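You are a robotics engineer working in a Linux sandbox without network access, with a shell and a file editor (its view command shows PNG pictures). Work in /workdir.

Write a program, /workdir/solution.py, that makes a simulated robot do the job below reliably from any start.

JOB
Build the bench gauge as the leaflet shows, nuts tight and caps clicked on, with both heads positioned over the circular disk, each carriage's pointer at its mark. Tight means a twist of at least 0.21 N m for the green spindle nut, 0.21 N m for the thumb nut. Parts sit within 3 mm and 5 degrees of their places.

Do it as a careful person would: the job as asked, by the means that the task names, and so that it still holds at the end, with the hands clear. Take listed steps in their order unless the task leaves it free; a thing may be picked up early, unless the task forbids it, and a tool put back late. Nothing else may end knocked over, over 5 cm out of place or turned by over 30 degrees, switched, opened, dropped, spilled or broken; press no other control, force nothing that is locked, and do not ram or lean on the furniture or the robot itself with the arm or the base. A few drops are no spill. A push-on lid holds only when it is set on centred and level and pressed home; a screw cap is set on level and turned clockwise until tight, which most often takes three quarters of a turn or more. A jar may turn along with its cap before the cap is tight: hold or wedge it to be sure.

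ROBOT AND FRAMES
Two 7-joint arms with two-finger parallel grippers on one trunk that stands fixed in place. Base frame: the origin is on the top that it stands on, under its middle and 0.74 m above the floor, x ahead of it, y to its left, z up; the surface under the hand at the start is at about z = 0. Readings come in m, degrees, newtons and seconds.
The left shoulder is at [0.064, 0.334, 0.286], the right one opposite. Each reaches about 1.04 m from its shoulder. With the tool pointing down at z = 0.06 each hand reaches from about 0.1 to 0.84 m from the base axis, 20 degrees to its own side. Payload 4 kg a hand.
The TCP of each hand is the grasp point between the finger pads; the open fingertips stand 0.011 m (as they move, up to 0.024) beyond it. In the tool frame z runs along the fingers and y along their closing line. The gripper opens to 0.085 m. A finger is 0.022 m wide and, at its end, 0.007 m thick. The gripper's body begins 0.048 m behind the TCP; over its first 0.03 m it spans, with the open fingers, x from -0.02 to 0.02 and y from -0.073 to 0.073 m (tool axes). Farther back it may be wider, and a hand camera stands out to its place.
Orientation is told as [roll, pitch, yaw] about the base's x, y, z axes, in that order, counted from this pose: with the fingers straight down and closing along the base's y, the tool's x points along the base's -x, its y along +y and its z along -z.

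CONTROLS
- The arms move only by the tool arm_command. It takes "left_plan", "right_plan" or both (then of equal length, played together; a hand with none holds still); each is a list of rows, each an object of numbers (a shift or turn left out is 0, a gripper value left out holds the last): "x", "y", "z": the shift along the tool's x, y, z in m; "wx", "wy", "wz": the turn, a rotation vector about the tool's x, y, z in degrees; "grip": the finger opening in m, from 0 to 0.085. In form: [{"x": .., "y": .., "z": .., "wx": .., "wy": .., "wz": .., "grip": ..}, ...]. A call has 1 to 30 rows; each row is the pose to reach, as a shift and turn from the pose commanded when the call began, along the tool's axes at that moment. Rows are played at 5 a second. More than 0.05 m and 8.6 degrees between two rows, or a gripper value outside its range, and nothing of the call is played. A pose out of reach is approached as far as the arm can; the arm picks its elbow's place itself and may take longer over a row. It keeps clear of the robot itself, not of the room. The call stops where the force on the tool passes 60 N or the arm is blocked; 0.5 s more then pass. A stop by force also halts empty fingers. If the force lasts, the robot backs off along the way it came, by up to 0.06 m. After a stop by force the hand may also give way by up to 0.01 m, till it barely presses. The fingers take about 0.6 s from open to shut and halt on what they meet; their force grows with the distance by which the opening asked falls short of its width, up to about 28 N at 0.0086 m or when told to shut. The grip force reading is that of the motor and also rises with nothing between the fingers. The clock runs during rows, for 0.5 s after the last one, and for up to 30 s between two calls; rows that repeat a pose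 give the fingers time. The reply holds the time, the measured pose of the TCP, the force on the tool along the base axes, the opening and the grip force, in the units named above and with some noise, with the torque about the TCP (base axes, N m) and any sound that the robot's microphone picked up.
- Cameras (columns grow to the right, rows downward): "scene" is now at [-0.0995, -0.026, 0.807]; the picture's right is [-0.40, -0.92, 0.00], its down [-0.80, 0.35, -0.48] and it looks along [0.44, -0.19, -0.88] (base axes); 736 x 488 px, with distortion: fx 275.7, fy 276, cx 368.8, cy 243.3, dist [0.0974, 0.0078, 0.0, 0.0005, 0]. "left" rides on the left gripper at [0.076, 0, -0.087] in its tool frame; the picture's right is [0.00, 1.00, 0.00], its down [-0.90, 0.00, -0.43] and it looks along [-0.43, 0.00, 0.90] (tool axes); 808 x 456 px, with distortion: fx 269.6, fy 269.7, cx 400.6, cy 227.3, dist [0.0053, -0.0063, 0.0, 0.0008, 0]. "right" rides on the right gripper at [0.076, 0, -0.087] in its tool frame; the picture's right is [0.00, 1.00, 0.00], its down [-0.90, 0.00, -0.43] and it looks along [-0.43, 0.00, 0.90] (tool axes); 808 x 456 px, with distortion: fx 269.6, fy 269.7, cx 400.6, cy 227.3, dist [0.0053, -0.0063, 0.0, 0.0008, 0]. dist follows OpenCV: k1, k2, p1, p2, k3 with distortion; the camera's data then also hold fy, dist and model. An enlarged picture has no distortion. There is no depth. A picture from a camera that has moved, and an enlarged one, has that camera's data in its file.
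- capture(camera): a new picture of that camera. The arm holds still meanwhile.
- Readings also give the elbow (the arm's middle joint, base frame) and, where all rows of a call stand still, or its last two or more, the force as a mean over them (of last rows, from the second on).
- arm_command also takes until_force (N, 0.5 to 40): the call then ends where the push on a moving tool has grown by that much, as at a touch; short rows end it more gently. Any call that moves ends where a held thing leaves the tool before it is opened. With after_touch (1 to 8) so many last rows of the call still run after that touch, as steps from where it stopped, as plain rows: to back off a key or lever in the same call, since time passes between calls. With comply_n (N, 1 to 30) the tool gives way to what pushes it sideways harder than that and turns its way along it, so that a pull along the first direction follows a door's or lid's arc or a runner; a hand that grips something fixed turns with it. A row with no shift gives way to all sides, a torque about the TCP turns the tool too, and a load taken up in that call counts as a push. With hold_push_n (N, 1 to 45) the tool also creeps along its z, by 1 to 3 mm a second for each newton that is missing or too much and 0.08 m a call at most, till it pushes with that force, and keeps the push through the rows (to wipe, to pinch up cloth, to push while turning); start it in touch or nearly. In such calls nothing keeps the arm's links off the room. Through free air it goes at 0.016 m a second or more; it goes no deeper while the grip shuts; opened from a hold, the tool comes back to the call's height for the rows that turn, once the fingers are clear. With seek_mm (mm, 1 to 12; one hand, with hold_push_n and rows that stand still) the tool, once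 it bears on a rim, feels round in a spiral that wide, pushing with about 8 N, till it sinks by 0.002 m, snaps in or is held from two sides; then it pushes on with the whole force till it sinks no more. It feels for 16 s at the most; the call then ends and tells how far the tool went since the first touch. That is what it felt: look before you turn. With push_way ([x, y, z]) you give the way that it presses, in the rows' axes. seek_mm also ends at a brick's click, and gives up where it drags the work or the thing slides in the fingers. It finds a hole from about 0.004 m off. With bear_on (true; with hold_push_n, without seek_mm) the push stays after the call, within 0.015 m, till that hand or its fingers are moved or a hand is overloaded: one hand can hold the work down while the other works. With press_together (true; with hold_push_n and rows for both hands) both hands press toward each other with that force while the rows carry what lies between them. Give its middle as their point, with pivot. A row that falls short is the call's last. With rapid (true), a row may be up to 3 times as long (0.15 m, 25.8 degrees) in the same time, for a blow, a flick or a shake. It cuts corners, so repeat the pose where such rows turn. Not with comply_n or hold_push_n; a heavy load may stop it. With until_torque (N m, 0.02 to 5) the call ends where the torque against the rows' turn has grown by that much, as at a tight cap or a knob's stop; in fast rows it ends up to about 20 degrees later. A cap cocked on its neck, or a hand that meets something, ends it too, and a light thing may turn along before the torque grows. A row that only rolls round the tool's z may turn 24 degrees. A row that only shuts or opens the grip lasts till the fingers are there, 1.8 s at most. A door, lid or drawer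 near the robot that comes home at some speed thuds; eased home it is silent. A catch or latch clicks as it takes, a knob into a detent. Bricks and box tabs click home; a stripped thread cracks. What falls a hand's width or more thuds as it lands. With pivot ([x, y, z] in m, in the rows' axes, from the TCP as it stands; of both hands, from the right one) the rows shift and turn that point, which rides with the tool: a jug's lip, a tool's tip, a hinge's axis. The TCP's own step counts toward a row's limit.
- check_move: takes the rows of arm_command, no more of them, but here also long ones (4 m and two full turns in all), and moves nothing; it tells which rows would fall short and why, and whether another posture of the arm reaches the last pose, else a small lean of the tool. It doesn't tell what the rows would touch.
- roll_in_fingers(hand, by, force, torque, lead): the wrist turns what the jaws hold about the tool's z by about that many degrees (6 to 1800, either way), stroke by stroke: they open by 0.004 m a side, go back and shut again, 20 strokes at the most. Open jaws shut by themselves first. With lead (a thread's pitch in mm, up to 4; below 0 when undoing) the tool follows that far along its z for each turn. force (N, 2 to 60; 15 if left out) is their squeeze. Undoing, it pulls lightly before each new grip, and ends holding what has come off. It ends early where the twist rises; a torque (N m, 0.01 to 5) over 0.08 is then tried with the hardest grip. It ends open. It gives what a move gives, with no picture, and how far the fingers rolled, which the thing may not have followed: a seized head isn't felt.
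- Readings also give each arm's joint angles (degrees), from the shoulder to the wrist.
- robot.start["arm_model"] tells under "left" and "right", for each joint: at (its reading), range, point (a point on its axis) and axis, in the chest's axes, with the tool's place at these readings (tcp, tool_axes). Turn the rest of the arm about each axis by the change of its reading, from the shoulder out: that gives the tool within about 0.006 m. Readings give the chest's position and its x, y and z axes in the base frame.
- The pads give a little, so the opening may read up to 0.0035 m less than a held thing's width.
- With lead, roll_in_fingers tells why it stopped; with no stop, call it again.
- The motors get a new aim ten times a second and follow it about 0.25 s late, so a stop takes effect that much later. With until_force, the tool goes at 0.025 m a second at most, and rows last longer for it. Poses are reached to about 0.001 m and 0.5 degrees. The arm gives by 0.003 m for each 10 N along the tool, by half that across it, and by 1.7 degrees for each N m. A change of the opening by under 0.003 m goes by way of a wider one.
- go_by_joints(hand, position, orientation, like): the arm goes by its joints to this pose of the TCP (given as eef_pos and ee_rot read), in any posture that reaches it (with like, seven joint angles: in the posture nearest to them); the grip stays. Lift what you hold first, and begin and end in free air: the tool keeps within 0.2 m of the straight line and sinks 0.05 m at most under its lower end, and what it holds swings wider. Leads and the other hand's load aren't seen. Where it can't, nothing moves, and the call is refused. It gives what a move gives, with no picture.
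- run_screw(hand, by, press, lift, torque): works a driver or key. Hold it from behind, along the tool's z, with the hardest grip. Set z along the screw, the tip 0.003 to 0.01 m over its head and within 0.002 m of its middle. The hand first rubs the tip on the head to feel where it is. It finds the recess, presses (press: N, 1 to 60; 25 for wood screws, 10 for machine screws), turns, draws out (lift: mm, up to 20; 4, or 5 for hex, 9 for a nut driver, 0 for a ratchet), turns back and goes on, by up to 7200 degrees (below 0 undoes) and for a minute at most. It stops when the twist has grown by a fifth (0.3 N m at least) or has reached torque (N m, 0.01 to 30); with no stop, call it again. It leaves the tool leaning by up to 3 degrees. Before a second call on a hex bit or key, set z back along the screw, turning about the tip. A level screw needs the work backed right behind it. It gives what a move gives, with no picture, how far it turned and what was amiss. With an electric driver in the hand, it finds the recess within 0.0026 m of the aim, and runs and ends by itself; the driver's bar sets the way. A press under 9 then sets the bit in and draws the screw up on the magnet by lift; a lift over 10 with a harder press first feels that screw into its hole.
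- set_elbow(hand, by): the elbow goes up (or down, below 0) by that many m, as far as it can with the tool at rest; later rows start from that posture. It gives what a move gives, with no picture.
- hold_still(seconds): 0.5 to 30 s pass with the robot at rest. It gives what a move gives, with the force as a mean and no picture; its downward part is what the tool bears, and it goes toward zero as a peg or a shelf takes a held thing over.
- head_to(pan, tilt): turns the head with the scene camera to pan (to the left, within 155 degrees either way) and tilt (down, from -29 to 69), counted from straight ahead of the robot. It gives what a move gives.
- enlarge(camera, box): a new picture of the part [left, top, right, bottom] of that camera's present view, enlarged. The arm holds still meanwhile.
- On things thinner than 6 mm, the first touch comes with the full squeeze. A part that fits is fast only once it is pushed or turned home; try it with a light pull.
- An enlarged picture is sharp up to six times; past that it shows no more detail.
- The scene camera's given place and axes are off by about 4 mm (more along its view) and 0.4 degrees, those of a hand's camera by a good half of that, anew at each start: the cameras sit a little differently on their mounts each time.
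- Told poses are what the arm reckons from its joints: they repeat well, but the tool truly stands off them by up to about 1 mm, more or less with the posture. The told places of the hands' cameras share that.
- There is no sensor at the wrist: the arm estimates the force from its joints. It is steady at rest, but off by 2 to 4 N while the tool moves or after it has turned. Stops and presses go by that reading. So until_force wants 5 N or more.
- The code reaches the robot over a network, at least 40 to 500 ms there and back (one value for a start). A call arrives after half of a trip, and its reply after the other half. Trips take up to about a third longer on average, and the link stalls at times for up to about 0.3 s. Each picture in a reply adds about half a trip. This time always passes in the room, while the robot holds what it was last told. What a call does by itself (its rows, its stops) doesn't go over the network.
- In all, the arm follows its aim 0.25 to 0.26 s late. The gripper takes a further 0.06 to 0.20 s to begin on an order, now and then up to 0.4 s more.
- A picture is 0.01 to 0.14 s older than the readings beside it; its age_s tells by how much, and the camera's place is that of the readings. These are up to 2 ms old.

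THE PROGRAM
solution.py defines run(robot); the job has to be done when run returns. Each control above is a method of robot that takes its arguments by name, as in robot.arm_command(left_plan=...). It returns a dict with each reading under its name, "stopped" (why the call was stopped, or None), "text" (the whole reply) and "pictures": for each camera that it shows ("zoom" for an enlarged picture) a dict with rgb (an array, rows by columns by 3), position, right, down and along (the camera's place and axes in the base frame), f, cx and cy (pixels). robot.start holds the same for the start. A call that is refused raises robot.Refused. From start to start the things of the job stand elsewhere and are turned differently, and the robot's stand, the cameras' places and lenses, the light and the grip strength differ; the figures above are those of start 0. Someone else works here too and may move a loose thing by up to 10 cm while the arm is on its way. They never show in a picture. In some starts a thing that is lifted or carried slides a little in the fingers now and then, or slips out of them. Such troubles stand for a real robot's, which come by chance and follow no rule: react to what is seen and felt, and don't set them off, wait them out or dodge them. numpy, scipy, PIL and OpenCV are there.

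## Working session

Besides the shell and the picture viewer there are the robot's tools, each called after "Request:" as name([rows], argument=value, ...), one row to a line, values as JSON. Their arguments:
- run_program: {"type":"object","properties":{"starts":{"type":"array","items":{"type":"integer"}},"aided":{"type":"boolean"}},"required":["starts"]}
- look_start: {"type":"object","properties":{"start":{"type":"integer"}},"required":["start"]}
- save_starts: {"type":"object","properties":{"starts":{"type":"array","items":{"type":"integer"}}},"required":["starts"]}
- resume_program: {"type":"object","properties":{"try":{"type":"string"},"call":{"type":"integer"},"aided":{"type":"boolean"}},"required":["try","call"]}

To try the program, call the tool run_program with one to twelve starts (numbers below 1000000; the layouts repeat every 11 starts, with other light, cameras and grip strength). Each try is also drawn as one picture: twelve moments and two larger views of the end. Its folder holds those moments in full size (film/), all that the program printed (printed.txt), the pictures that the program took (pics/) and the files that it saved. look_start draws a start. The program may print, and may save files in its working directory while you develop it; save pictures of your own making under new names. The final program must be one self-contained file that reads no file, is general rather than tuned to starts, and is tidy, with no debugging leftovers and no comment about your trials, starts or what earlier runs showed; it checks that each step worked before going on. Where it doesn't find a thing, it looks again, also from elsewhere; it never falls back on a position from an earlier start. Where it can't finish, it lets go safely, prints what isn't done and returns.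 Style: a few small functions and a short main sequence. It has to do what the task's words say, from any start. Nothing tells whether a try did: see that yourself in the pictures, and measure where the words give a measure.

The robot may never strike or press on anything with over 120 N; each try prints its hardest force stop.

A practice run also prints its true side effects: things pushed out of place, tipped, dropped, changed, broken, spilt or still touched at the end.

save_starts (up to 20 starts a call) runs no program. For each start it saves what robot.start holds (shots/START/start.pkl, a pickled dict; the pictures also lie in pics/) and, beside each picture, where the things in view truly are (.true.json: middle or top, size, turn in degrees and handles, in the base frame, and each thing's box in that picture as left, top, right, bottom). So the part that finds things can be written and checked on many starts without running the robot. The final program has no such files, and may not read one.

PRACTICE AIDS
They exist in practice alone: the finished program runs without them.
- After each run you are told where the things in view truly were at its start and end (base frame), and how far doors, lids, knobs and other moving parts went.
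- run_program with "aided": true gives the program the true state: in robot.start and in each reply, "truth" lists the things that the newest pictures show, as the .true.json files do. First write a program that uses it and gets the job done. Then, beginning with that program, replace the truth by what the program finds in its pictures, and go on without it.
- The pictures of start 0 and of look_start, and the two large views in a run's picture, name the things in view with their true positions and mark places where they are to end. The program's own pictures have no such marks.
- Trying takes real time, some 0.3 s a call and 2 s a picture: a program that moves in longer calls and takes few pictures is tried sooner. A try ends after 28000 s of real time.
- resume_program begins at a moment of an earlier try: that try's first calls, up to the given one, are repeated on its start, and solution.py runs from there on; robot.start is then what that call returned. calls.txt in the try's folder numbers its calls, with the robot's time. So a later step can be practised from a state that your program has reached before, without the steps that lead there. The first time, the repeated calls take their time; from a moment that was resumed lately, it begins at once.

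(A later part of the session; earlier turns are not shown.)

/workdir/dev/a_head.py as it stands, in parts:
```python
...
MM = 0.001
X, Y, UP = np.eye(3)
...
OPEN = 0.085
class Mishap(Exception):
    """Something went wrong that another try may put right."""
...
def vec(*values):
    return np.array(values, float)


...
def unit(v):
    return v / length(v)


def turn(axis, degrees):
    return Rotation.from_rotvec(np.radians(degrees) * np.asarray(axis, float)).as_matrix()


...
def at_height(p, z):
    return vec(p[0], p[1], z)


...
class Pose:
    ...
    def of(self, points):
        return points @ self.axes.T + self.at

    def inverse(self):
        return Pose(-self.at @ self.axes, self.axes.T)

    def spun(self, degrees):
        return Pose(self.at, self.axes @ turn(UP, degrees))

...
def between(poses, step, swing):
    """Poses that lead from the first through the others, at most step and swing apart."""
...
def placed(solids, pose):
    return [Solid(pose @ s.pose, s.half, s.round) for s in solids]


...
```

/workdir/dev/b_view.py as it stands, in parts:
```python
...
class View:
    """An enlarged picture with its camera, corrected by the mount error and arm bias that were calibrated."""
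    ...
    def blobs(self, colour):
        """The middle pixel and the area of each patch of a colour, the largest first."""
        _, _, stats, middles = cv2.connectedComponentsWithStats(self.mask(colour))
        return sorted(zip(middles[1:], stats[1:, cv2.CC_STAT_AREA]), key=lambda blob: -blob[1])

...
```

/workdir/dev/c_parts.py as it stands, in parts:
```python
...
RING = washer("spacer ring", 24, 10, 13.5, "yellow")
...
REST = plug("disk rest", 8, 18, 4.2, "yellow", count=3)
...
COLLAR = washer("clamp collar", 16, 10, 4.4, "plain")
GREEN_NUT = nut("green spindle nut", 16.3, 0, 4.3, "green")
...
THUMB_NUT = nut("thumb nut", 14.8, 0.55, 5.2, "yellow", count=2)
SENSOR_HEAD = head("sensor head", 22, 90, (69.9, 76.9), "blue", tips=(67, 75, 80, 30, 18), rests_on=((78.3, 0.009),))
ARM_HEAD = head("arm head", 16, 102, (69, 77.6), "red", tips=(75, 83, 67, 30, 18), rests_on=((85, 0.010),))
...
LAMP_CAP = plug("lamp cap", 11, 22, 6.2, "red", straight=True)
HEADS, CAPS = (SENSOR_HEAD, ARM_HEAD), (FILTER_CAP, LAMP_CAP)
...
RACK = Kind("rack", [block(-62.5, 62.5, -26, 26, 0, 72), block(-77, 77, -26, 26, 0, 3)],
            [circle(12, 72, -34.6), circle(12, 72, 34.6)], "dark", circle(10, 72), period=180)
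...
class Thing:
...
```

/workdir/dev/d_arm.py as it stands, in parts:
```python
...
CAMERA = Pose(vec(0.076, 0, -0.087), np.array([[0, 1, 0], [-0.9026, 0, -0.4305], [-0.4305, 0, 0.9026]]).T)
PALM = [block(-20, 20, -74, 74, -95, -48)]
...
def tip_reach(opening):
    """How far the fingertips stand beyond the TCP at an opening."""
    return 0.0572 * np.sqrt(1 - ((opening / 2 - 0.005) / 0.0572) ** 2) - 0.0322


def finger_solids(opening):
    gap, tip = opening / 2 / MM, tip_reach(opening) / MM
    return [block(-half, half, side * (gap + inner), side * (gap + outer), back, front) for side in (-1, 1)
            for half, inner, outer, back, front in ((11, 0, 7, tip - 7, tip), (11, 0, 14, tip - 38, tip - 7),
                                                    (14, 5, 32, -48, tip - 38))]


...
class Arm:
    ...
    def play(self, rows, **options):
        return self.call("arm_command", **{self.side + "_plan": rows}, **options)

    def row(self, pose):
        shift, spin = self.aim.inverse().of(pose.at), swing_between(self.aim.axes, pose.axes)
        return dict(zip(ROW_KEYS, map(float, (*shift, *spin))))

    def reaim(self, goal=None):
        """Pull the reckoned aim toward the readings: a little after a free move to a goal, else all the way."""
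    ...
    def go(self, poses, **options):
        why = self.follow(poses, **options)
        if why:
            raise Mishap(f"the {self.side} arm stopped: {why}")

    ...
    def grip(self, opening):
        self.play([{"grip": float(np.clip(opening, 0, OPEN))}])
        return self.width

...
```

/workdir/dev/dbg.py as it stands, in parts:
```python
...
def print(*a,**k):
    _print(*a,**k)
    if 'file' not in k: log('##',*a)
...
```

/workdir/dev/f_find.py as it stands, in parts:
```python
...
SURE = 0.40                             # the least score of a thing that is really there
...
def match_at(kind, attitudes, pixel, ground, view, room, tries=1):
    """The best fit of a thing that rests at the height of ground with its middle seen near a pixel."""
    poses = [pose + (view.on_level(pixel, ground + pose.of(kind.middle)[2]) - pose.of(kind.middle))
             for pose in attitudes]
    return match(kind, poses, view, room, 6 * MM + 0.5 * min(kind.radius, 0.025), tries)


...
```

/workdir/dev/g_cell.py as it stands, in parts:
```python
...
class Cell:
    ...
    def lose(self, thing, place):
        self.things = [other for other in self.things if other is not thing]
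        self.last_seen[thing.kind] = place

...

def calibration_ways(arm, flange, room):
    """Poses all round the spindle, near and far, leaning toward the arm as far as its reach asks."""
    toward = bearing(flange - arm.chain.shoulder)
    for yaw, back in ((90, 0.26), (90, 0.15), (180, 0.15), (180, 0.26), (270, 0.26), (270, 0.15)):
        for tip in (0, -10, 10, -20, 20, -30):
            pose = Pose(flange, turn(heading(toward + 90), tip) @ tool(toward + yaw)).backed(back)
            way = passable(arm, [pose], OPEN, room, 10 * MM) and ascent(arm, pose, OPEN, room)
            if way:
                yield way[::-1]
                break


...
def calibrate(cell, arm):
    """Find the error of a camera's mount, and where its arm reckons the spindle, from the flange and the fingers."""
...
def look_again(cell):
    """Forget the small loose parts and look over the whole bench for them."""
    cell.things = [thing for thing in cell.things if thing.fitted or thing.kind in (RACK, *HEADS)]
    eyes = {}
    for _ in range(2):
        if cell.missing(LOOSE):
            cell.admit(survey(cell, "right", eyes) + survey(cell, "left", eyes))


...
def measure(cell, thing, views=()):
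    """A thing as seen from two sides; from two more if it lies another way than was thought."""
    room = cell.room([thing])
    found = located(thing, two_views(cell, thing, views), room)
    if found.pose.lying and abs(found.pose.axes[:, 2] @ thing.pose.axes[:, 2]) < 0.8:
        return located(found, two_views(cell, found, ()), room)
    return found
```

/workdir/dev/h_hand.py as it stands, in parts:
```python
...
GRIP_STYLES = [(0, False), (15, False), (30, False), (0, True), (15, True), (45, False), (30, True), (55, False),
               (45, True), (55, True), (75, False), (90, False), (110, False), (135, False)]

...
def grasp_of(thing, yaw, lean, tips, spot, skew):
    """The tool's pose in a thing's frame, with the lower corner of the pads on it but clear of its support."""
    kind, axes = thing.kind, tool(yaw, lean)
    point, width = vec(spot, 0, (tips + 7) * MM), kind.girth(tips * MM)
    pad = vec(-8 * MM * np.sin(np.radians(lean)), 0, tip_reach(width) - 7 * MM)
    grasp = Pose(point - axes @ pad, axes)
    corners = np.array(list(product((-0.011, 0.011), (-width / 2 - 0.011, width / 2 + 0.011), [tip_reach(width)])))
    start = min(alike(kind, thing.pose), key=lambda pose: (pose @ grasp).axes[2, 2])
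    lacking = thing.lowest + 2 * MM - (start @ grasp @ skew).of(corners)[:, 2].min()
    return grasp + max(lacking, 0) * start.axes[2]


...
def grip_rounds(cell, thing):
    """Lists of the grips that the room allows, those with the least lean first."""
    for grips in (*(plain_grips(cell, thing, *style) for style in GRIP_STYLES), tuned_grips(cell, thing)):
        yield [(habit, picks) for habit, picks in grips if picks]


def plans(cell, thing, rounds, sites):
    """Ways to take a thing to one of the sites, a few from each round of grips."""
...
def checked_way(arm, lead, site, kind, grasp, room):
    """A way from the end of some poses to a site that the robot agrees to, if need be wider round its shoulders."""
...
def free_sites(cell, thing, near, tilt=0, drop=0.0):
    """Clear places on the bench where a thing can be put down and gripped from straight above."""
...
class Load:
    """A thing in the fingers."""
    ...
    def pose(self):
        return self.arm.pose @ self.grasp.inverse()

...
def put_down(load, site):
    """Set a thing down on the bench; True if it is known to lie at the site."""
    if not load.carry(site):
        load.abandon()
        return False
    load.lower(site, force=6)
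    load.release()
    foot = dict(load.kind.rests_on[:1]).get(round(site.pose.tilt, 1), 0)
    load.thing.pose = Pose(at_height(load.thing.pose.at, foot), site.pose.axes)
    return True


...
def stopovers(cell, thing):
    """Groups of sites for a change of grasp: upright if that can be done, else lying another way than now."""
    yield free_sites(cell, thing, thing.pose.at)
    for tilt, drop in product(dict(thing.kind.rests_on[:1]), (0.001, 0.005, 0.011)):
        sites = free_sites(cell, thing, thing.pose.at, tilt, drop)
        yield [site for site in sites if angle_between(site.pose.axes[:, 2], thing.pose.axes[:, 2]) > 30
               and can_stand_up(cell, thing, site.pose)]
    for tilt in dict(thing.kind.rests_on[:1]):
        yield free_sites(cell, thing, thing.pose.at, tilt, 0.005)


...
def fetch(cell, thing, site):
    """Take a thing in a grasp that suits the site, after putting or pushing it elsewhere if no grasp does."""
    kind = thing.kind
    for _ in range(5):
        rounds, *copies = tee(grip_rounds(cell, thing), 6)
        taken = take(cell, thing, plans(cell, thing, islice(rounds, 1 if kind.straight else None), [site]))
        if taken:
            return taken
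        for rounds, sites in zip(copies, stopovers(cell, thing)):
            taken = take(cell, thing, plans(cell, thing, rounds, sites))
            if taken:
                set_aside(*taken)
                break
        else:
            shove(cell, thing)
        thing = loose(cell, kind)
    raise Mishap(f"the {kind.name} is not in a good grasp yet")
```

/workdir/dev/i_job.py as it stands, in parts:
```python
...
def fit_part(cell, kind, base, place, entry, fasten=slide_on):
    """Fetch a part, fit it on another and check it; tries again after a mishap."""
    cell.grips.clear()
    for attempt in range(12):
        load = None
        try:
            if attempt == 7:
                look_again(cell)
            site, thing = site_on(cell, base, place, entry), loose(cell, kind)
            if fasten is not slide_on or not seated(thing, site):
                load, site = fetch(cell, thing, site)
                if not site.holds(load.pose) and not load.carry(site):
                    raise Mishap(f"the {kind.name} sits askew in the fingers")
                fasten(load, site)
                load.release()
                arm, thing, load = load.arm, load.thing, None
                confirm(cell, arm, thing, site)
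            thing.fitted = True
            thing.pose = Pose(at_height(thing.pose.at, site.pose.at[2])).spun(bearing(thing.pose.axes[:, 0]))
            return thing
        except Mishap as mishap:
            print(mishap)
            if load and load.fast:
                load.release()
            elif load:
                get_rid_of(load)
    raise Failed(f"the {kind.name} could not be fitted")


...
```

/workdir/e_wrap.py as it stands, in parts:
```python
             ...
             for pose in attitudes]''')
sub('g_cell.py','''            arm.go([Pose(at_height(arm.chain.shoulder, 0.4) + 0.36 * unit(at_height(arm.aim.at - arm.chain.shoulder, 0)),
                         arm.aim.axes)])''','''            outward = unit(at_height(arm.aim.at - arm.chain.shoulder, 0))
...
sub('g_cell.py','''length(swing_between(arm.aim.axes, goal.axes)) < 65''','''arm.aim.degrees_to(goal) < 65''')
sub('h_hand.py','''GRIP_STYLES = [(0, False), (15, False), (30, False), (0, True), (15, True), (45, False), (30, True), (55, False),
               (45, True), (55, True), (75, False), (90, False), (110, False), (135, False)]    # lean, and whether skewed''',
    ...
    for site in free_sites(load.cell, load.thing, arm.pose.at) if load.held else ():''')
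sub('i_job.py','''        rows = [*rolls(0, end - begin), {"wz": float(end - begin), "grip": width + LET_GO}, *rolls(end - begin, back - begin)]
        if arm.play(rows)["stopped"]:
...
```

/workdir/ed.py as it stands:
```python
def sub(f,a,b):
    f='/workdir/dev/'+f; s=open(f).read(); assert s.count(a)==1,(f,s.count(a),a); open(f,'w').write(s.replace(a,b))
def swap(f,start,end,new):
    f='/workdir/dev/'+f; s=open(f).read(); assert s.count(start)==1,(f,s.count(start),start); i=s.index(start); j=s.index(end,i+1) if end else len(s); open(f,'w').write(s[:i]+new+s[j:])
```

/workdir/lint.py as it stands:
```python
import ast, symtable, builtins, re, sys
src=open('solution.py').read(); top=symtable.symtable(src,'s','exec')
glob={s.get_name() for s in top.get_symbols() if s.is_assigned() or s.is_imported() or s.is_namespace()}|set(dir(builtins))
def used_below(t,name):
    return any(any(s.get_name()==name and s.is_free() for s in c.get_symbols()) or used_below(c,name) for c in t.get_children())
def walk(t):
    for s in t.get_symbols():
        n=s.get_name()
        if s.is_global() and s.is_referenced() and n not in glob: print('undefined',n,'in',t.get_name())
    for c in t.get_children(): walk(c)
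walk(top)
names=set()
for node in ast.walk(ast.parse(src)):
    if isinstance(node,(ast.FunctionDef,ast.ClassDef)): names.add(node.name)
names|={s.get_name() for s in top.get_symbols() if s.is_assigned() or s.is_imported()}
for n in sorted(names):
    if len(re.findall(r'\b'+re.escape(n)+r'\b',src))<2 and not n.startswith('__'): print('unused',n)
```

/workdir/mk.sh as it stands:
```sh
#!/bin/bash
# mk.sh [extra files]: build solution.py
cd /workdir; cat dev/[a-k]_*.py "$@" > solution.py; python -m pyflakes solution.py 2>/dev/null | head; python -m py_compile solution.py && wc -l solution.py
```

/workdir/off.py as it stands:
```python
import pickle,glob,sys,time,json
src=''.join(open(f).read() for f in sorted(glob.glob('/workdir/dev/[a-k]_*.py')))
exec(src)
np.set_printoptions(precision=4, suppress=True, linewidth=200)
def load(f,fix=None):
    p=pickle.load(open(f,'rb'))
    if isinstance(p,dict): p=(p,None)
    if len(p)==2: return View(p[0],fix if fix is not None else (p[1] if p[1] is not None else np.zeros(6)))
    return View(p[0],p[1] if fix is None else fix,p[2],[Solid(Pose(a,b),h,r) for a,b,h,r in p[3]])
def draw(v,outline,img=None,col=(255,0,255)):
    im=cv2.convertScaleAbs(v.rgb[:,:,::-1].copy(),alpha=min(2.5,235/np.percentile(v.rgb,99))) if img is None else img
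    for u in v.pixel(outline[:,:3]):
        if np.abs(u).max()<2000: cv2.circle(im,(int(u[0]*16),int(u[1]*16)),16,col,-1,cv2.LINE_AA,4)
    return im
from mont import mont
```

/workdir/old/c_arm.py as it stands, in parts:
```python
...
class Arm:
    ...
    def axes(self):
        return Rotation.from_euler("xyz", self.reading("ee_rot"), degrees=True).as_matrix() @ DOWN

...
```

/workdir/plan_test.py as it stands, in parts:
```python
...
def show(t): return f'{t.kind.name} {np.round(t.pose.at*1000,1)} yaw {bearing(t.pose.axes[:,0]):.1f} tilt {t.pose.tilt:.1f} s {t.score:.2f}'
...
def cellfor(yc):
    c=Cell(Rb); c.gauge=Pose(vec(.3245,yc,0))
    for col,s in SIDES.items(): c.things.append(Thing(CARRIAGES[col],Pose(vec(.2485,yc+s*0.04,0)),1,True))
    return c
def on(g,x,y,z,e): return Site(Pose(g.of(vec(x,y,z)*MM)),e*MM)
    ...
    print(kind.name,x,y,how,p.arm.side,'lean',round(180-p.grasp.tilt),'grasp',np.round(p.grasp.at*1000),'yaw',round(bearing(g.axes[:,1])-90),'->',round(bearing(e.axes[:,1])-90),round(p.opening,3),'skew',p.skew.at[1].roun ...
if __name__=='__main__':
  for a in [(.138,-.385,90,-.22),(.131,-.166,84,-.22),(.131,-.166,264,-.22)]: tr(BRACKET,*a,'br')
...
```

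View /workdir/view/m.png

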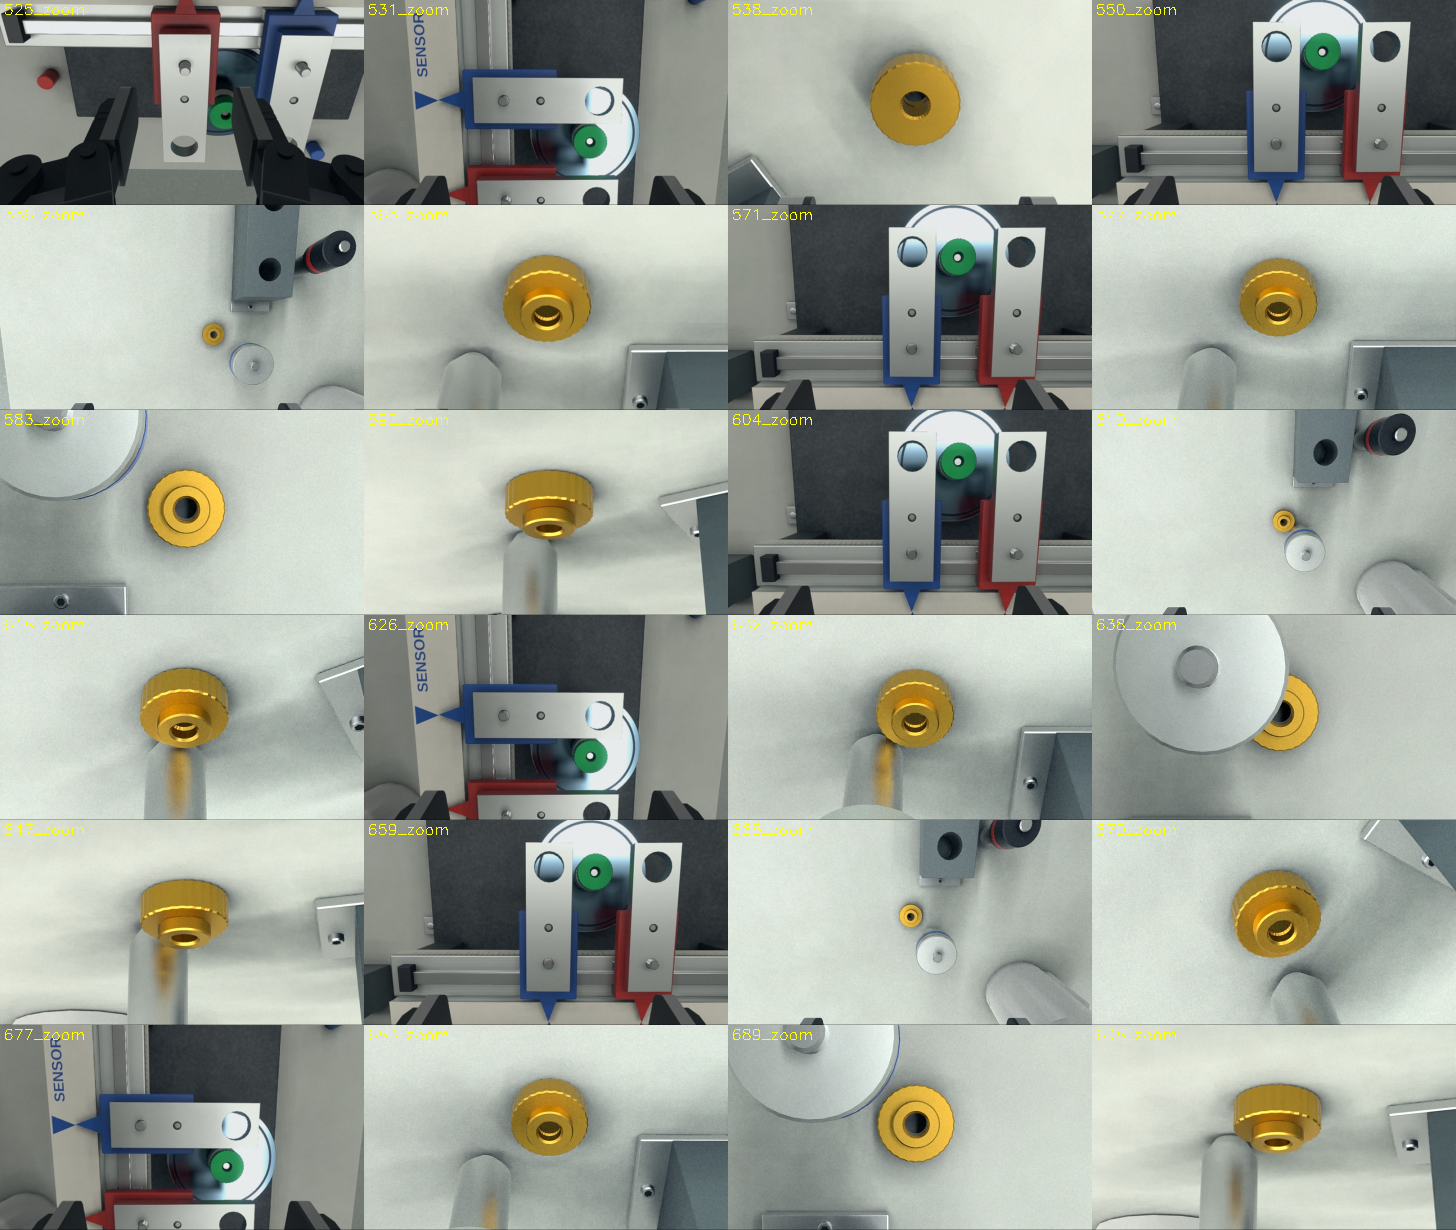

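```bash
cd /workdir; cat > recal.py <<'EOF'
"""offline calibration from the pictures of a clean run"""
exec(open('/workdir/plan_test.py').read().split("if __name__")[0])
def pic(run,n):
    j=json.load(open(f'/workdir/runs/{run}/pics/{n:03d}_zoom.json')); j['rgb']=cv2.imread(f'/workdir/runs/{run}/pics/{n:03d}_zoom.png')[:,:,::-1].copy(); return j
def handpose(p):
    v=View(p); return Pose(v.origin,v.axes)@CAMERA.inverse()
def vw(run,n,arm,w=OPEN):
    p=pic(run,n); return View(p,arm.fix,arm.bias,placed(finger_solids(w)+PALM,handpose(p)+-arm.bias))
def nums(run): return sorted(int(f.split('/')[-1][:-9]) for f in glob.glob(f'/workdir/runs/{run}/pics/*_zoom.png'))
def recal(run,yc):
    c=cellfor(yc); ns=nums(run); out={}
    fing=[n for n in ns[:30] if abs(pic(run,n)['f']-min(pic(run,m)['f'] for m in ns[1:2]))<25 and abs(pic(run,n)['cy']-pic(run,ns[1])['cy'])<25]
    for side,n0 in zip(('right','left'),fing):
        arm=c.arms[side]; seq=iter(ns[ns.index(n0):]); 
        arm.look=lambda point,span: vw(run,next(seq),arm)
        c.travel=lambda *a: None
        c.things=[]
        globals()['calibration_ways']=lambda *a: [None]*6
        at=calibrate(c,arm)
        if side=='right': c.gauge=Pose(at)
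        else: arm.bias=at-c.gauge.at
    return c
EOF
cat > r43.py <<'EOF'
exec(open('recal.py').read())
run='033_start43'; c=recal(run,-0.22); r,l=c.arms['right'],c.arms['left']
print(c.gauge.at,r.fix,l.fix,l.bias); pickle.dump((c.gauge.at,r.fix,l.fix,l.bias),open('cal43.pkl','wb'))
room=c.room()
for n in (565,577,583,592,618,632,638,647,670,683,689,698):
    p=pic(run,n); h=handpose(p)
    res=[]
    for arm in (r,l):
        v=vw(run,n,arm); px=v.blobs('yellow')[0][0]
        t=match_at(THUMB_NUT,[Pose(0.015*UP,turn(Y,180))],px,0,v,room); res.append(show(t)[10:])
    print(n,'hand',np.round(h.at*1000),'lean',round(180-h.tilt),'dir',np.round(h.axes[:,2],2),res)
EOF
python r43.py
```

```text
fingers 0.7 [1.3401 1.2283 1.3963] [-0.0044  0.1427  0.0993]
flange flange [ 325.3 -224.3    1.9] yaw 0.0 tilt 0.0 s 0.80
flange flange [ 325.6 -224.1    1.5] yaw 0.0 tilt 0.0 s 0.64
flange flange [ 328.8 -221.     2. ] yaw 0.0 tilt 0.0 s 0.65
flange flange [ 328.8 -221.1    3.6] yaw 0.0 tilt 0.0 s 0.65
flange flange [ 326.2 -219.9   -4.7] yaw 0.0 tilt 0.0 s 0.93
flange flange [ 326.6 -220.1   -3.5] yaw 0.0 tilt 0.0 s 0.91
fingers 0.73 [ 2.7627  1.7585 -0.5533] [0.314  0.0328 0.1858]
flange flange [ 323.2 -220.5   -2.3] yaw 0.0 tilt 0.0 s 0.92
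flange flange [ 323.2 -219.8   -2. ] yaw 0.0 tilt 0.0 s 0.90
flange flange [ 325.5 -223.9    3.1] yaw 0.0 tilt 0.0 s 0.58
flange flange [ 324.7 -221.7   -3.3] yaw 0.0 tilt 0.0 s 0.91
flange flange [ 327.8 -219.5    5. ] yaw 0.0 tilt 0.0 s 0.61
flange flange [ 328.2 -219.8    3.9] yaw 0.0 tilt 0.0 s 0.60
[ 0.3257 -0.2213  0.    ] [-0.0014  0.0016 -0.0006 -0.002   0.0011 -0.0015] [-0.0023  0.0024  0.0016  0.0021  0.0048  0.0001] [-0.0008  0.001   0.    ]
565 hand [259. 209. 106.] lean 15 dir [-0.26  0.   -0.97] ['[235.5 209.8  15. ] yaw 180.0 tilt 180.0 s 0.50', '[235.6 209.   15. ] yaw 180.0 tilt 180.0 s 0.51']
577 hand [270. 211. 141.] lean 15 dir [-0.26 -0.01 -0.97] ['[234.6 210.6  15. ] yaw 180.0 tilt 180.0 s 0.47', '[235.  209.5  15. ] yaw 180.0 tilt 180.0 s 0.48']
583 hand [234. 175. 141.] lean 15 dir [ 0.    0.26 -0.97] ['[234.7 209.9  15. ] yaw 180.0 tilt 180.0 s 0.70', '[235.7 209.3  15. ] yaw 180.0 tilt 180.0 s 0.63']
592 hand [299. 173.  84.] lean 45 dir [-0.61  0.35 -0.71] ['[234.6 210.8  15. ] yaw 180.0 tilt 180.0 s 0.46', '[234.8 210.1  15. ] yaw 180.0 tilt 180.0 s 0.47']
618 hand [261. 200.  99.] lean 30 dir [-0.43  0.25 -0.87] ['[221.9 223.5  15. ] yaw 180.0 tilt 180.0 s 0.42', '[222.2 222.7  15. ] yaw 180.0 tilt 180.0 s 0.48']
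632 hand [257. 223. 140.] lean 15 dir [-0.26 -0.   -0.97] ['[221.9 223.   15. ] yaw 180.0 tilt 180.0 s 0.49', '[222.3 221.9  15. ] yaw 180.0 tilt 180.0 s 0.53']
638 hand [221. 188. 141.] lean 15 dir [-0.    0.26 -0.97] ['[222. 223.  15.] yaw 180.0 tilt 180.0 s 0.28', '[222.5 221.9  15. ] yaw 180.0 tilt 180.0 s 0.27']
647 hand [293. 204.  84.] lean 45 dir [-0.68  0.18 -0.71] ['[221.5 223.1  15. ] yaw 180.0 tilt 180.0 s 0.46', '[221.6 222.3  15. ] yaw 180.0 tilt 180.0 s 0.48']
670 hand [251. 208. 108.] lean 19 dir [-0.31  0.11 -0.94] ['[221.4 216.6  15. ] yaw 180.0 tilt 180.0 s 0.46', '[221.8 215.9  15. ] yaw 180.0 tilt 180.0 s 0.50']
683 hand [256. 217. 141.] lean 15 dir [-0.26  0.   -0.97] ['[221.2 216.5  15. ] yaw 180.0 tilt 180.0 s 0.48', '[221.5 215.2  15. ] yaw 180.0 tilt 180.0 s 0.50']
689 hand [221. 181. 140.] lean 15 dir [-0.    0.26 -0.97] ['[221.8 216.3  15. ] yaw 180.0 tilt 180.0 s 0.66', '[222.7 215.   15. ] yaw 180.0 tilt 180.0 s 0.63']
698 hand [292. 196.  84.] lean 45 dir [-0.69  0.18 -0.7 ] ['[221.  216.3  15. ] yaw 180.0 tilt 180.0 s 0.48', '[221.1 215.6  15. ] yaw 180.0 tilt 180.0 s 0.51']
```

```bash
cd /workdir; sed -n 497,580p runs/033_start43/calls.txt | tr '\n' ';'; cat dev/t_tumble.py; ls runs | tail -60 | tr '\n' ' '
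```

```text
497 1017.0 s arm_command;498 1020.7 s go_by_joints;499 1021.0 s check_move;500 1022.5 s arm_command;501 1023.9 s hold_still;502 1024.2 s enlarge;503 1030.3 s go_by_joints;504 1036.7 s go_by_joints;505 1037.0 s check_move;506 1038.5 s arm_command;507 1039.9 s hold_still;508 1040.2 s enlarge;509 1045.3 s arm_command;510 1051.0 s go_by_joints;511 1057.8 s go_by_joints;512 1058.2 s check_move;513 1060.2 s arm_command;514 1061.6 s check_move;515 1062.9 s hold_still;516 1063.3 s enlarge;517 1065.8 s arm_command;518 1070.2 s go_by_joints;519 1070.5 s check_move;520 1072.0 s arm_command;521 1073.3 s hold_still;522 1073.7 s enlarge;523 1079.7 s go_by_joints;524 1083.9 s go_by_joints;525 1084.2 s check_move;526 1086.1 s arm_command;527 1087.4 s hold_still;528 1087.8 s enlarge;529 1089.9 s arm_command;530 1097.2 s go_by_joints;531 1097.5 s check_move;532 1099.3 s arm_command;533 1100.6 s hold_still;534 1101.0 s enlarge;535 1121.9 s arm_command;536 1130.2 s go_by_joints;537 1135.3 s go_by_joints;538 1135.7 s check_move;539 1137.8 s arm_command;540 1139.8 s check_move;541 1141.1 s hold_still;542 1141.5 s enlarge;543 1145.0 s arm_command;544 1146.7 s arm_command;545 1148.5 s arm_command;546 1149.9 s arm_command;547 1151.8 s arm_command;548 1152.2 s check_move;549 1154.2 s arm_command;550 1158.0 s go_by_joints;551 1158.3 s check_move;552 1159.8 s arm_command;553 1161.1 s hold_still;554 1161.4 s enlarge;555 1167.5 s go_by_joints;556 1172.1 s go_by_joints;557 1172.4 s check_move;558 1173.9 s arm_command;559 1175.3 s hold_still;560 1175.6 s enlarge;561 1184.1 s arm_command;562 1188.1 s go_by_joints;563 1188.4 s check_move;564 1190.5 s arm_command;565 1191.8 s check_move;566 1193.2 s hold_still;567 1193.5 s enlarge;568 1194.5 s check_move;569 1196.4 s arm_command;570 1200.9 s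 go_by_joints;571 1206.2 s go_by_joints;572 1206.6 s check_move;573 1208.1 s arm_command;574 1209.4 s hold_still;575 1209.8 s enlarge;576 1215.5 s go_by_joints;577 1219.6 s go_by_joints;578 1220.0 s check_move;579 1221.8 s arm_command;580 1223.2 s hold_still;

def tumble(cell, kind, flip):
    thing = max(cell.all(kind), key=lambda t: t.pose.at[0])
    for tilt in (90, 180)[:1 + flip]:
        taken = None
        for drop in (0.001, 0.005, 0.011):
            taken = taken or take(cell, thing, plans(cell, thing, free_sites(cell, thing, thing.pose.at, tilt, drop)))
        if not taken: print('cannot tumble', kind.name, tilt); break
        put_down(*taken)
        if tilt == 90 and flip: thing.pose = measure(cell, thing).pose; thing.measured = True; log('lying', show(thing))
    print('tumbled', show(thing))
    cell.lose(thing, thing.pose.at + vec(0.02, 0.01, 0))


def build(cell):
    take_stock(cell)
    yield "spacer ring"
    seed = int(abs(cell.gauge.at[1]) * 1e6)
    for k, kind in enumerate((REST, GREEN_NUT, THUMB_NUT, LAMP_CAP)):
        try:
            tumble(cell, kind, (seed + k) % 3 > 0)
        except Mishap as m:
            print('tumble:', m); continue
        for t in cell.all(kind): t.fitted = True
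        for _ in range(5):
            load = None
            try:
                thing = loose(cell, kind)
                load, site = fetch(cell, thing, free_sites(cell, thing, vec(0.4, -0.45, 0))[0])
                print('righted', put_down(load, site), show(thing), N[0])
                break
            except Mishap as m:
                print(m)
                if load: get_rid_of(load)
            except Failed as m:
                print(m); break
025_start4 025_start7 026_start11 026_start12 026_start13 026_start14 026_start15 026_start16 026_start17 026_start18 026_start19 026_start20 026_start21 026_start22 027_start23 027_start24 027_start25 027_start26 027_start27 027_start28 027_start29 027_start30 027_start31 027_start32 027_start33 027_start34 028_start28 029_start27 029_start29 029_start35 029_start36 029_start37 029_start38 029_start39 029_start40 029_start41 029_start42 029_start44 029_start45 031_start44 032_start0 032_start1 032_start2 032_start3 032_start4 032_start5 032_start6 032_start7 033_start43 033_start46 033_start47 033_start48 033_start49 033_start50 033_start51 033_start52 033_start53 033_start54 033_start55 033_start56 
```

```bash
cd /workdir; cat > e1.py <<'EOF'
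exec(open('ed.py').read())
sub('h_hand.py','''(45, True), (55, True), (75, False), (90, False), (110, False), (135, False)]''',
'''(45, True), (55, True), *((lean, False) for lean in (75, 90, 110, 135, 125, 180, 165, 145))]''')
sub('h_hand.py','''    grasp = Pose(point - axes @ pad, axes)
''','''    if thing.pose.tilt > 150:           # upside down, its widest part is low: slanting pads reach farther over it
        point = point + 1.4 * max(kind.radius - 9 * MM, 0) * at_height(axes[:, 2], 0)
    grasp = Pose(point - axes @ pad, axes)
''')
sub('h_hand.py','''foot = dict(load.kind.rests_on[:1]).get(''','''foot = dict(load.kind.rests_on).get(''')
sub('h_hand.py','''    for tilt in dict(thing.kind.rests_on[:1]):
        yield free_sites(cell, thing, thing.pose.at, tilt, 0.005)
''','''    if thing.pose.tilt > 150:
        yield free_sites(cell, thing, thing.pose.at, 180)
    for tilt in dict(thing.kind.rests_on[:1]):
        yield free_sites(cell, thing, thing.pose.at, tilt, 0.005)
''')
sub('h_hand.py','''tee(grip_rounds(cell, thing), 6)''','''tee(grip_rounds(cell, thing), 7)''')
sub('h_hand.py','''"""Groups of sites for a change of grasp: upright if that can be done, else lying another way than now."""''',
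'''"""Groups of sites for a change of grasp: upright if that can be done, else lying another way, else in the open."""''')
sub('g_cell.py','''    """Forget the small loose parts and look over the whole bench for them."""
    cell.things = [thing for thing in cell.things if thing.fitted or thing.kind in (RACK, *HEADS)]
''','''    """Measure the heads anew; forget the small loose parts and look over the whole bench for them."""
    cell.things = [thing for thing in cell.things if thing.fitted or thing.kind in (RACK, *HEADS)]
    for thing in [thing for thing in cell.things if thing.kind in HEADS and not thing.fitted]:
        found = measure(cell, thing)
        if found.score > SURE:
            thing.pose = found.pose
        else:
            cell.lose(thing, thing.pose.at)
''')
sub('i_job.py','''    for attempt in range(12):''','''    for attempt in range(16):''')
sub('i_job.py','''            if attempt == 7:''','''            if attempt in (6, 11):''')
EOF
python e1.py
cat > pt15.py <<'EOF'
exec(open('plan_test.py').read().split("if __name__")[0])
def any_plan(c,t,site):
    t0=time.time(); r,*cp=tee(grip_rounds(c,t),7); how='direct'
    p=next(plans(c,t,islice(r,1 if t.kind.straight else None),[site]),None)
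    if not p:
        for j,(r,s) in enumerate(zip(cp,stopovers(c,t))):
            p=next(plans(c,t,r,s),None); how=f'stop{j}'
            if p: break
    info=''
    if p:
        g=p.grip; tip=tip_reach(t.kind.width); fwd=unit(at_height(g.axes[:,2],0)+1e-9*X)
        cs=g.of(np.array([[-.011,0,tip],[.011,0,tip]]))-at_height(t.middle,0); info=np.round(np.c_[cs@fwd,cs[:,2]]*1000,1).tolist()
    print(t.kind.name,np.round(t.pose.at*1000),round(t.pose.tilt),p and (how,p.arm.side,round(180-p.grasp.tilt),'site tilt',round(p.site.pose.tilt),round(p.site.pose.at[2]*1000,1),round(p.opening,3)),info,round(time.time()-t0,1),flush=True)
if __name__=='__main__':
  for k,x,y,hx,hy in ((THUMB_NUT,235,210,201,239),(THUMB_NUT,222,223,201,239),(THUMB_NUT,205,221,193,244),(GREEN_NUT,450,-100,193,244),(LAMP_CAP,450,-100,193,244),(REST,450,-100,193,244),(THUMB_NUT,146,-127,193,244),(THUMB_NUT,170,-220,193,244),(REST,152,-256,193,244),(GREEN_NUT,415,-220,193,244)):
    c=cellfor(-0.22); t=Thing(k,Pose(vec(x,y,k.height/MM)*MM,turn(Y,180))); c.things+=[t,Thing(SENSOR_HEAD,Pose(vec(hx,hy,0)*MM)),Thing(ARM_HEAD,Pose(vec(130,125,0)*MM)),Thing(RACK,Pose(vec(0.185,0.11,0)).spun(90))]
    any_plan(c,t,on(c.gauge,-76,-42,166,11))
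EOF
python pt15.py
```

```text
thumb nut [235. 210.  15.] 180 ('stop1', 'right', 135, 'site tilt', 90, np.float64(15.8), 0.044) [[14.5, 17.6], [-1.1, 2.0]] 9.9
thumb nut [222. 223.  15.] 180 ('stop1', 'right', 135, 'site tilt', 90, np.float64(15.8), 0.044) [[14.5, 17.6], [-1.1, 2.0]] 9.8
thumb nut [205. 221.  15.] 180 ('stop4', 'right', 164, 'site tilt', 180, np.float64(15.0), np.float64(0.037)) [[12.6, 8.2], [-8.5, 2.0]] 22.4
green spindle nut [ 450. -100.   15.] 180 ('stop1', 'left', 135, 'site tilt', 90, np.float64(17.3), 0.047) [[16.0, 17.6], [0.4, 2.0]] 12.1
lamp cap [ 450. -100.   22.] 180 ('stop1', 'left', 135, 'site tilt', 90, np.float64(12.0), 0.036) [[10.7, 17.6], [-4.8, 2.0]] 14.0
disk rest [ 450. -100.   18.] 180 ('stop1', 'left', 125, 'site tilt', 90, np.float64(9.0), 0.03) [[-4.3, 2.0], [8.3, 20.0]] 15.2
thumb nut [ 146. -127.   15.] 180 ('stop1', 'left', 135, 'site tilt', 90, np.float64(15.8), 0.044) [[-1.1, 2.0], [14.5, 17.6]] 11.1
thumb nut [ 170. -220.   15.] 180 ('stop1', 'left', 135, 'site tilt', 90, np.float64(15.8), 0.044) [[14.5, 17.6], [-1.1, 2.0]] 14.2
disk rest [ 152. -256.   18.] 180 ('stop2', 'left', 145, 'site tilt', 90, np.float64(13.0), 0.03) [[9.3, 14.6], [-8.8, 2.0]] 20.9
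green spindle nut [ 415. -220.   15.] 180 ('stop1', 'right', 135, 'site tilt', 90, np.float64(17.3), 0.047) [[16.0, 17.6], [0.4, 2.0]] 11.6
```

```bash
cd /workdir; cat dev/t_drop.py; grep -h -B3 "left the tool" runs/02[679]_start*/log.txt | grep -v "^##\|^--" | grep "left the tool" | sed 's/ F .*stopped in/ stopped in/' | cut -c1-120 | head -30; for f in runs/02[679]_start*/log.txt; do awk '/^take /{t=$2" "$3} /^## .*left the tool/{print t}' $f; done | sed 's/ \[.*//' | sort | uniq -c
```

```text
def build(cell):
    take_stock(cell)
    yield "spacer ring"
    rng = np.random.default_rng(1)
    for thing in [t for t in cell.things if t.kind in (REST, COLLAR, GREEN_NUT, THUMB_NUT, *CAPS, BRACKET, RING)]:
        try:
            if thing.pose.at[0] < 0.2: continue
            sites = free_sites(cell, thing, thing.pose.at)
            taken = take(cell, thing, plans(cell, thing, sites))
            if not taken: continue
            load, site = taken
            arm = load.arm
            arm.go([arm.aim + rng.uniform(0.12, 0.24) * UP], step=0.035)
            d = unit(at_height(vec(0.33, np.clip(thing.pose.at[1], -0.6, 0.12), 0) - arm.aim.at, 0) + 0.01 * X) if not -0.45 < thing.pose.at[1] < 0 else Y
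            arm.go([arm.aim + -0.05 * d], step=0.035)
            rows = [dict(arm.row(arm.aim + 0.025 * k * d), **({'grip': thing.kind.width + 0.003} if k >= 2 else {})) for k in range(1, 5)]
            arm.play(rows); arm.reaim(); arm.grip(OPEN)
            cell.lose(thing, arm.pose.at)
            try: hunt(cell, thing.kind)
            except Failed as e: print(e); continue
            print('found', show(cell.things[-1]), N[0])
        except Mishap as m:
            print(m)
646 r arm_c  t 1337.4 [212.8 248.6 262.7] [-0.1, 0.7, -105.0] stopped in row 9 (right hand): the held thing left the too
416 r arm_c  t 830.9 [ 361.1 -399.3  231.2] [0.3, -0.1, -167.2] stopped in row 19 (right hand): the held thing left the 
532 r arm_c  t 1026.9 [316.8 124.5 215.4] [0.0, 0.3, -127.5] stopped in row 12 (right hand): the held thing left the too
770 r arm_c  t 1494.6 [ 206.7 -106.4  294.9] [-0.7, -0.2, -142.1] stopped in row 18 (right hand): the held thing left th
132 r arm_c  t 314.7 [ 407.9 -472.4  184.8] [0.3, 0.3, -174.2] stopped in row 10 (right hand): the held thing left the t
177 r arm_c  t 406.5 [ 393.2 -435.8  133.1] [0.3, -15.2, 158.3] stopped in row 15 (right hand): the held thing left the 
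221 r arm_c  t 490.2 [ 379.  -603.   150.7] [0.2, 58.6, -113.4] stopped in row 8 (right hand): the held thing left the t
299 r arm_c  t 565.8 [ 456.7 -134.1  179.9] [0.2, 0.4, -120.8] stopped in row 9 (right hand): the held thing left the to
267 r arm_c  t 575.6 [405.9  17.7 142.9] [0.1, 0.9, -135.0] stopped in row 7 (right hand): the held thing left the tool'
439 r arm_c  t 855.3 [ 267.2 -539.9  231.4] [0.1, 0.3, 140.4] stopped in row 11 (right hand): the held thing left the to
408 r arm_c  t 852.0 [ 235.6 -541.1  229.9] [0.1, 0.1, 150.1] stopped in row 17 (right hand): the held thing left the to
649 r arm_c  t 1352.6 [273.9 -63.1 235.6] [-0.1, 0.0, -142.8] stopped in row 18 (right hand): the held thing left the to
120 r arm_c  t 284.9 [ 401.6 -488.6  184.5] [0.0, 0.2, -174.0] stopped in row 10 (right hand): the held thing left the t
583 r arm_c  t 1206.5 [303.9  91.8 217. ] [0.1, 0.1, -121.1] stopped in row 10 (right hand): the held thing left the too
804 r arm_c  t 1706.1 [ 202.5 -116.9  295.1] [-0.2, 0.2, -128.6] stopped in row 16 (right hand): the held thing left the
194 r arm_c  t 398.4 [ 355.  -284.   133.7] [-0.2, 0.2, 133.5] stopped in row 22 (right hand): the held thing left the t
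273 r arm_c  t 600.2 [ 463.9 -133.3  140.5] [0.3, 0.4, -120.0] stopped in row 7 (right hand): the held thing left the to
735 r arm_c  t 1745.8 [228.5 145.2 269.8] [-1.1, 0.3, -179.7] stopped in row 9 (right hand): the held thing left the too
      3 arm head
      1 disk
      3 disk rest
      2 green spindle
      3 head bracket
      1 sensor head
      3 thumb nut
      2 turntable
```

```bash
cd /workdir; cat > dev/t_stress.py <<'EOF'


DROP = [None, None]
_fit_part = fit_part
def fit_part(cell, kind, *a, **k):
    if DROP[1] is None: DROP[1] = np.random.default_rng(int(abs(cell.gauge.at[1]) * 1e9) % 100000)
    p = 0.75 if kind in (GREEN_NUT, THUMB_NUT, *HEADS) else 0.25 if kind in (RING, COLLAR) else 0.5
    DROP[0] = DROP[1].random() < p
    return _fit_part(cell, kind, *a, **k)

_carry = Load.carry
def carry(self, site):
    arm = self.arm
    if DROP[0] and site.pose.at[2] > 0.035:
        DROP[0] = False
        way = checked_way(arm, [arm.aim], site, self.kind, self.grasp, self.cell.room([self.thing]))
        if way:
            dense = between([arm.aim, *way[:-1]], 0.035, 8.0)
            ok = [k for k, p in enumerate(dense[:-4]) if p.at[2] > arm.aim.at[2] + 0.08]
            if ok:
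                k = ok[int(DROP[1].random() ** 1.5 * 0.85 * len(ok))]
                if k > 1: arm.go(dense[:k - 1], step=0.036, swing=8.2)
                rows = [dict(arm.row(p), **({'grip': self.width + 0.004} if j else {})) for j, p in enumerate(dense[max(k - 1, 0):k + 3])]
                arm.play(rows); arm.reaim(); arm.grip(0)
                raise Mishap(f"DROPPED {self.kind.name} at {np.round(arm.pose.at * 1000)}")
    return _carry(self, site)
Load.carry = carry
EOF
./mk.sh dev/dbg.py dev/t_stress.py; python lint.py
```

```text
2222 solution.py
```

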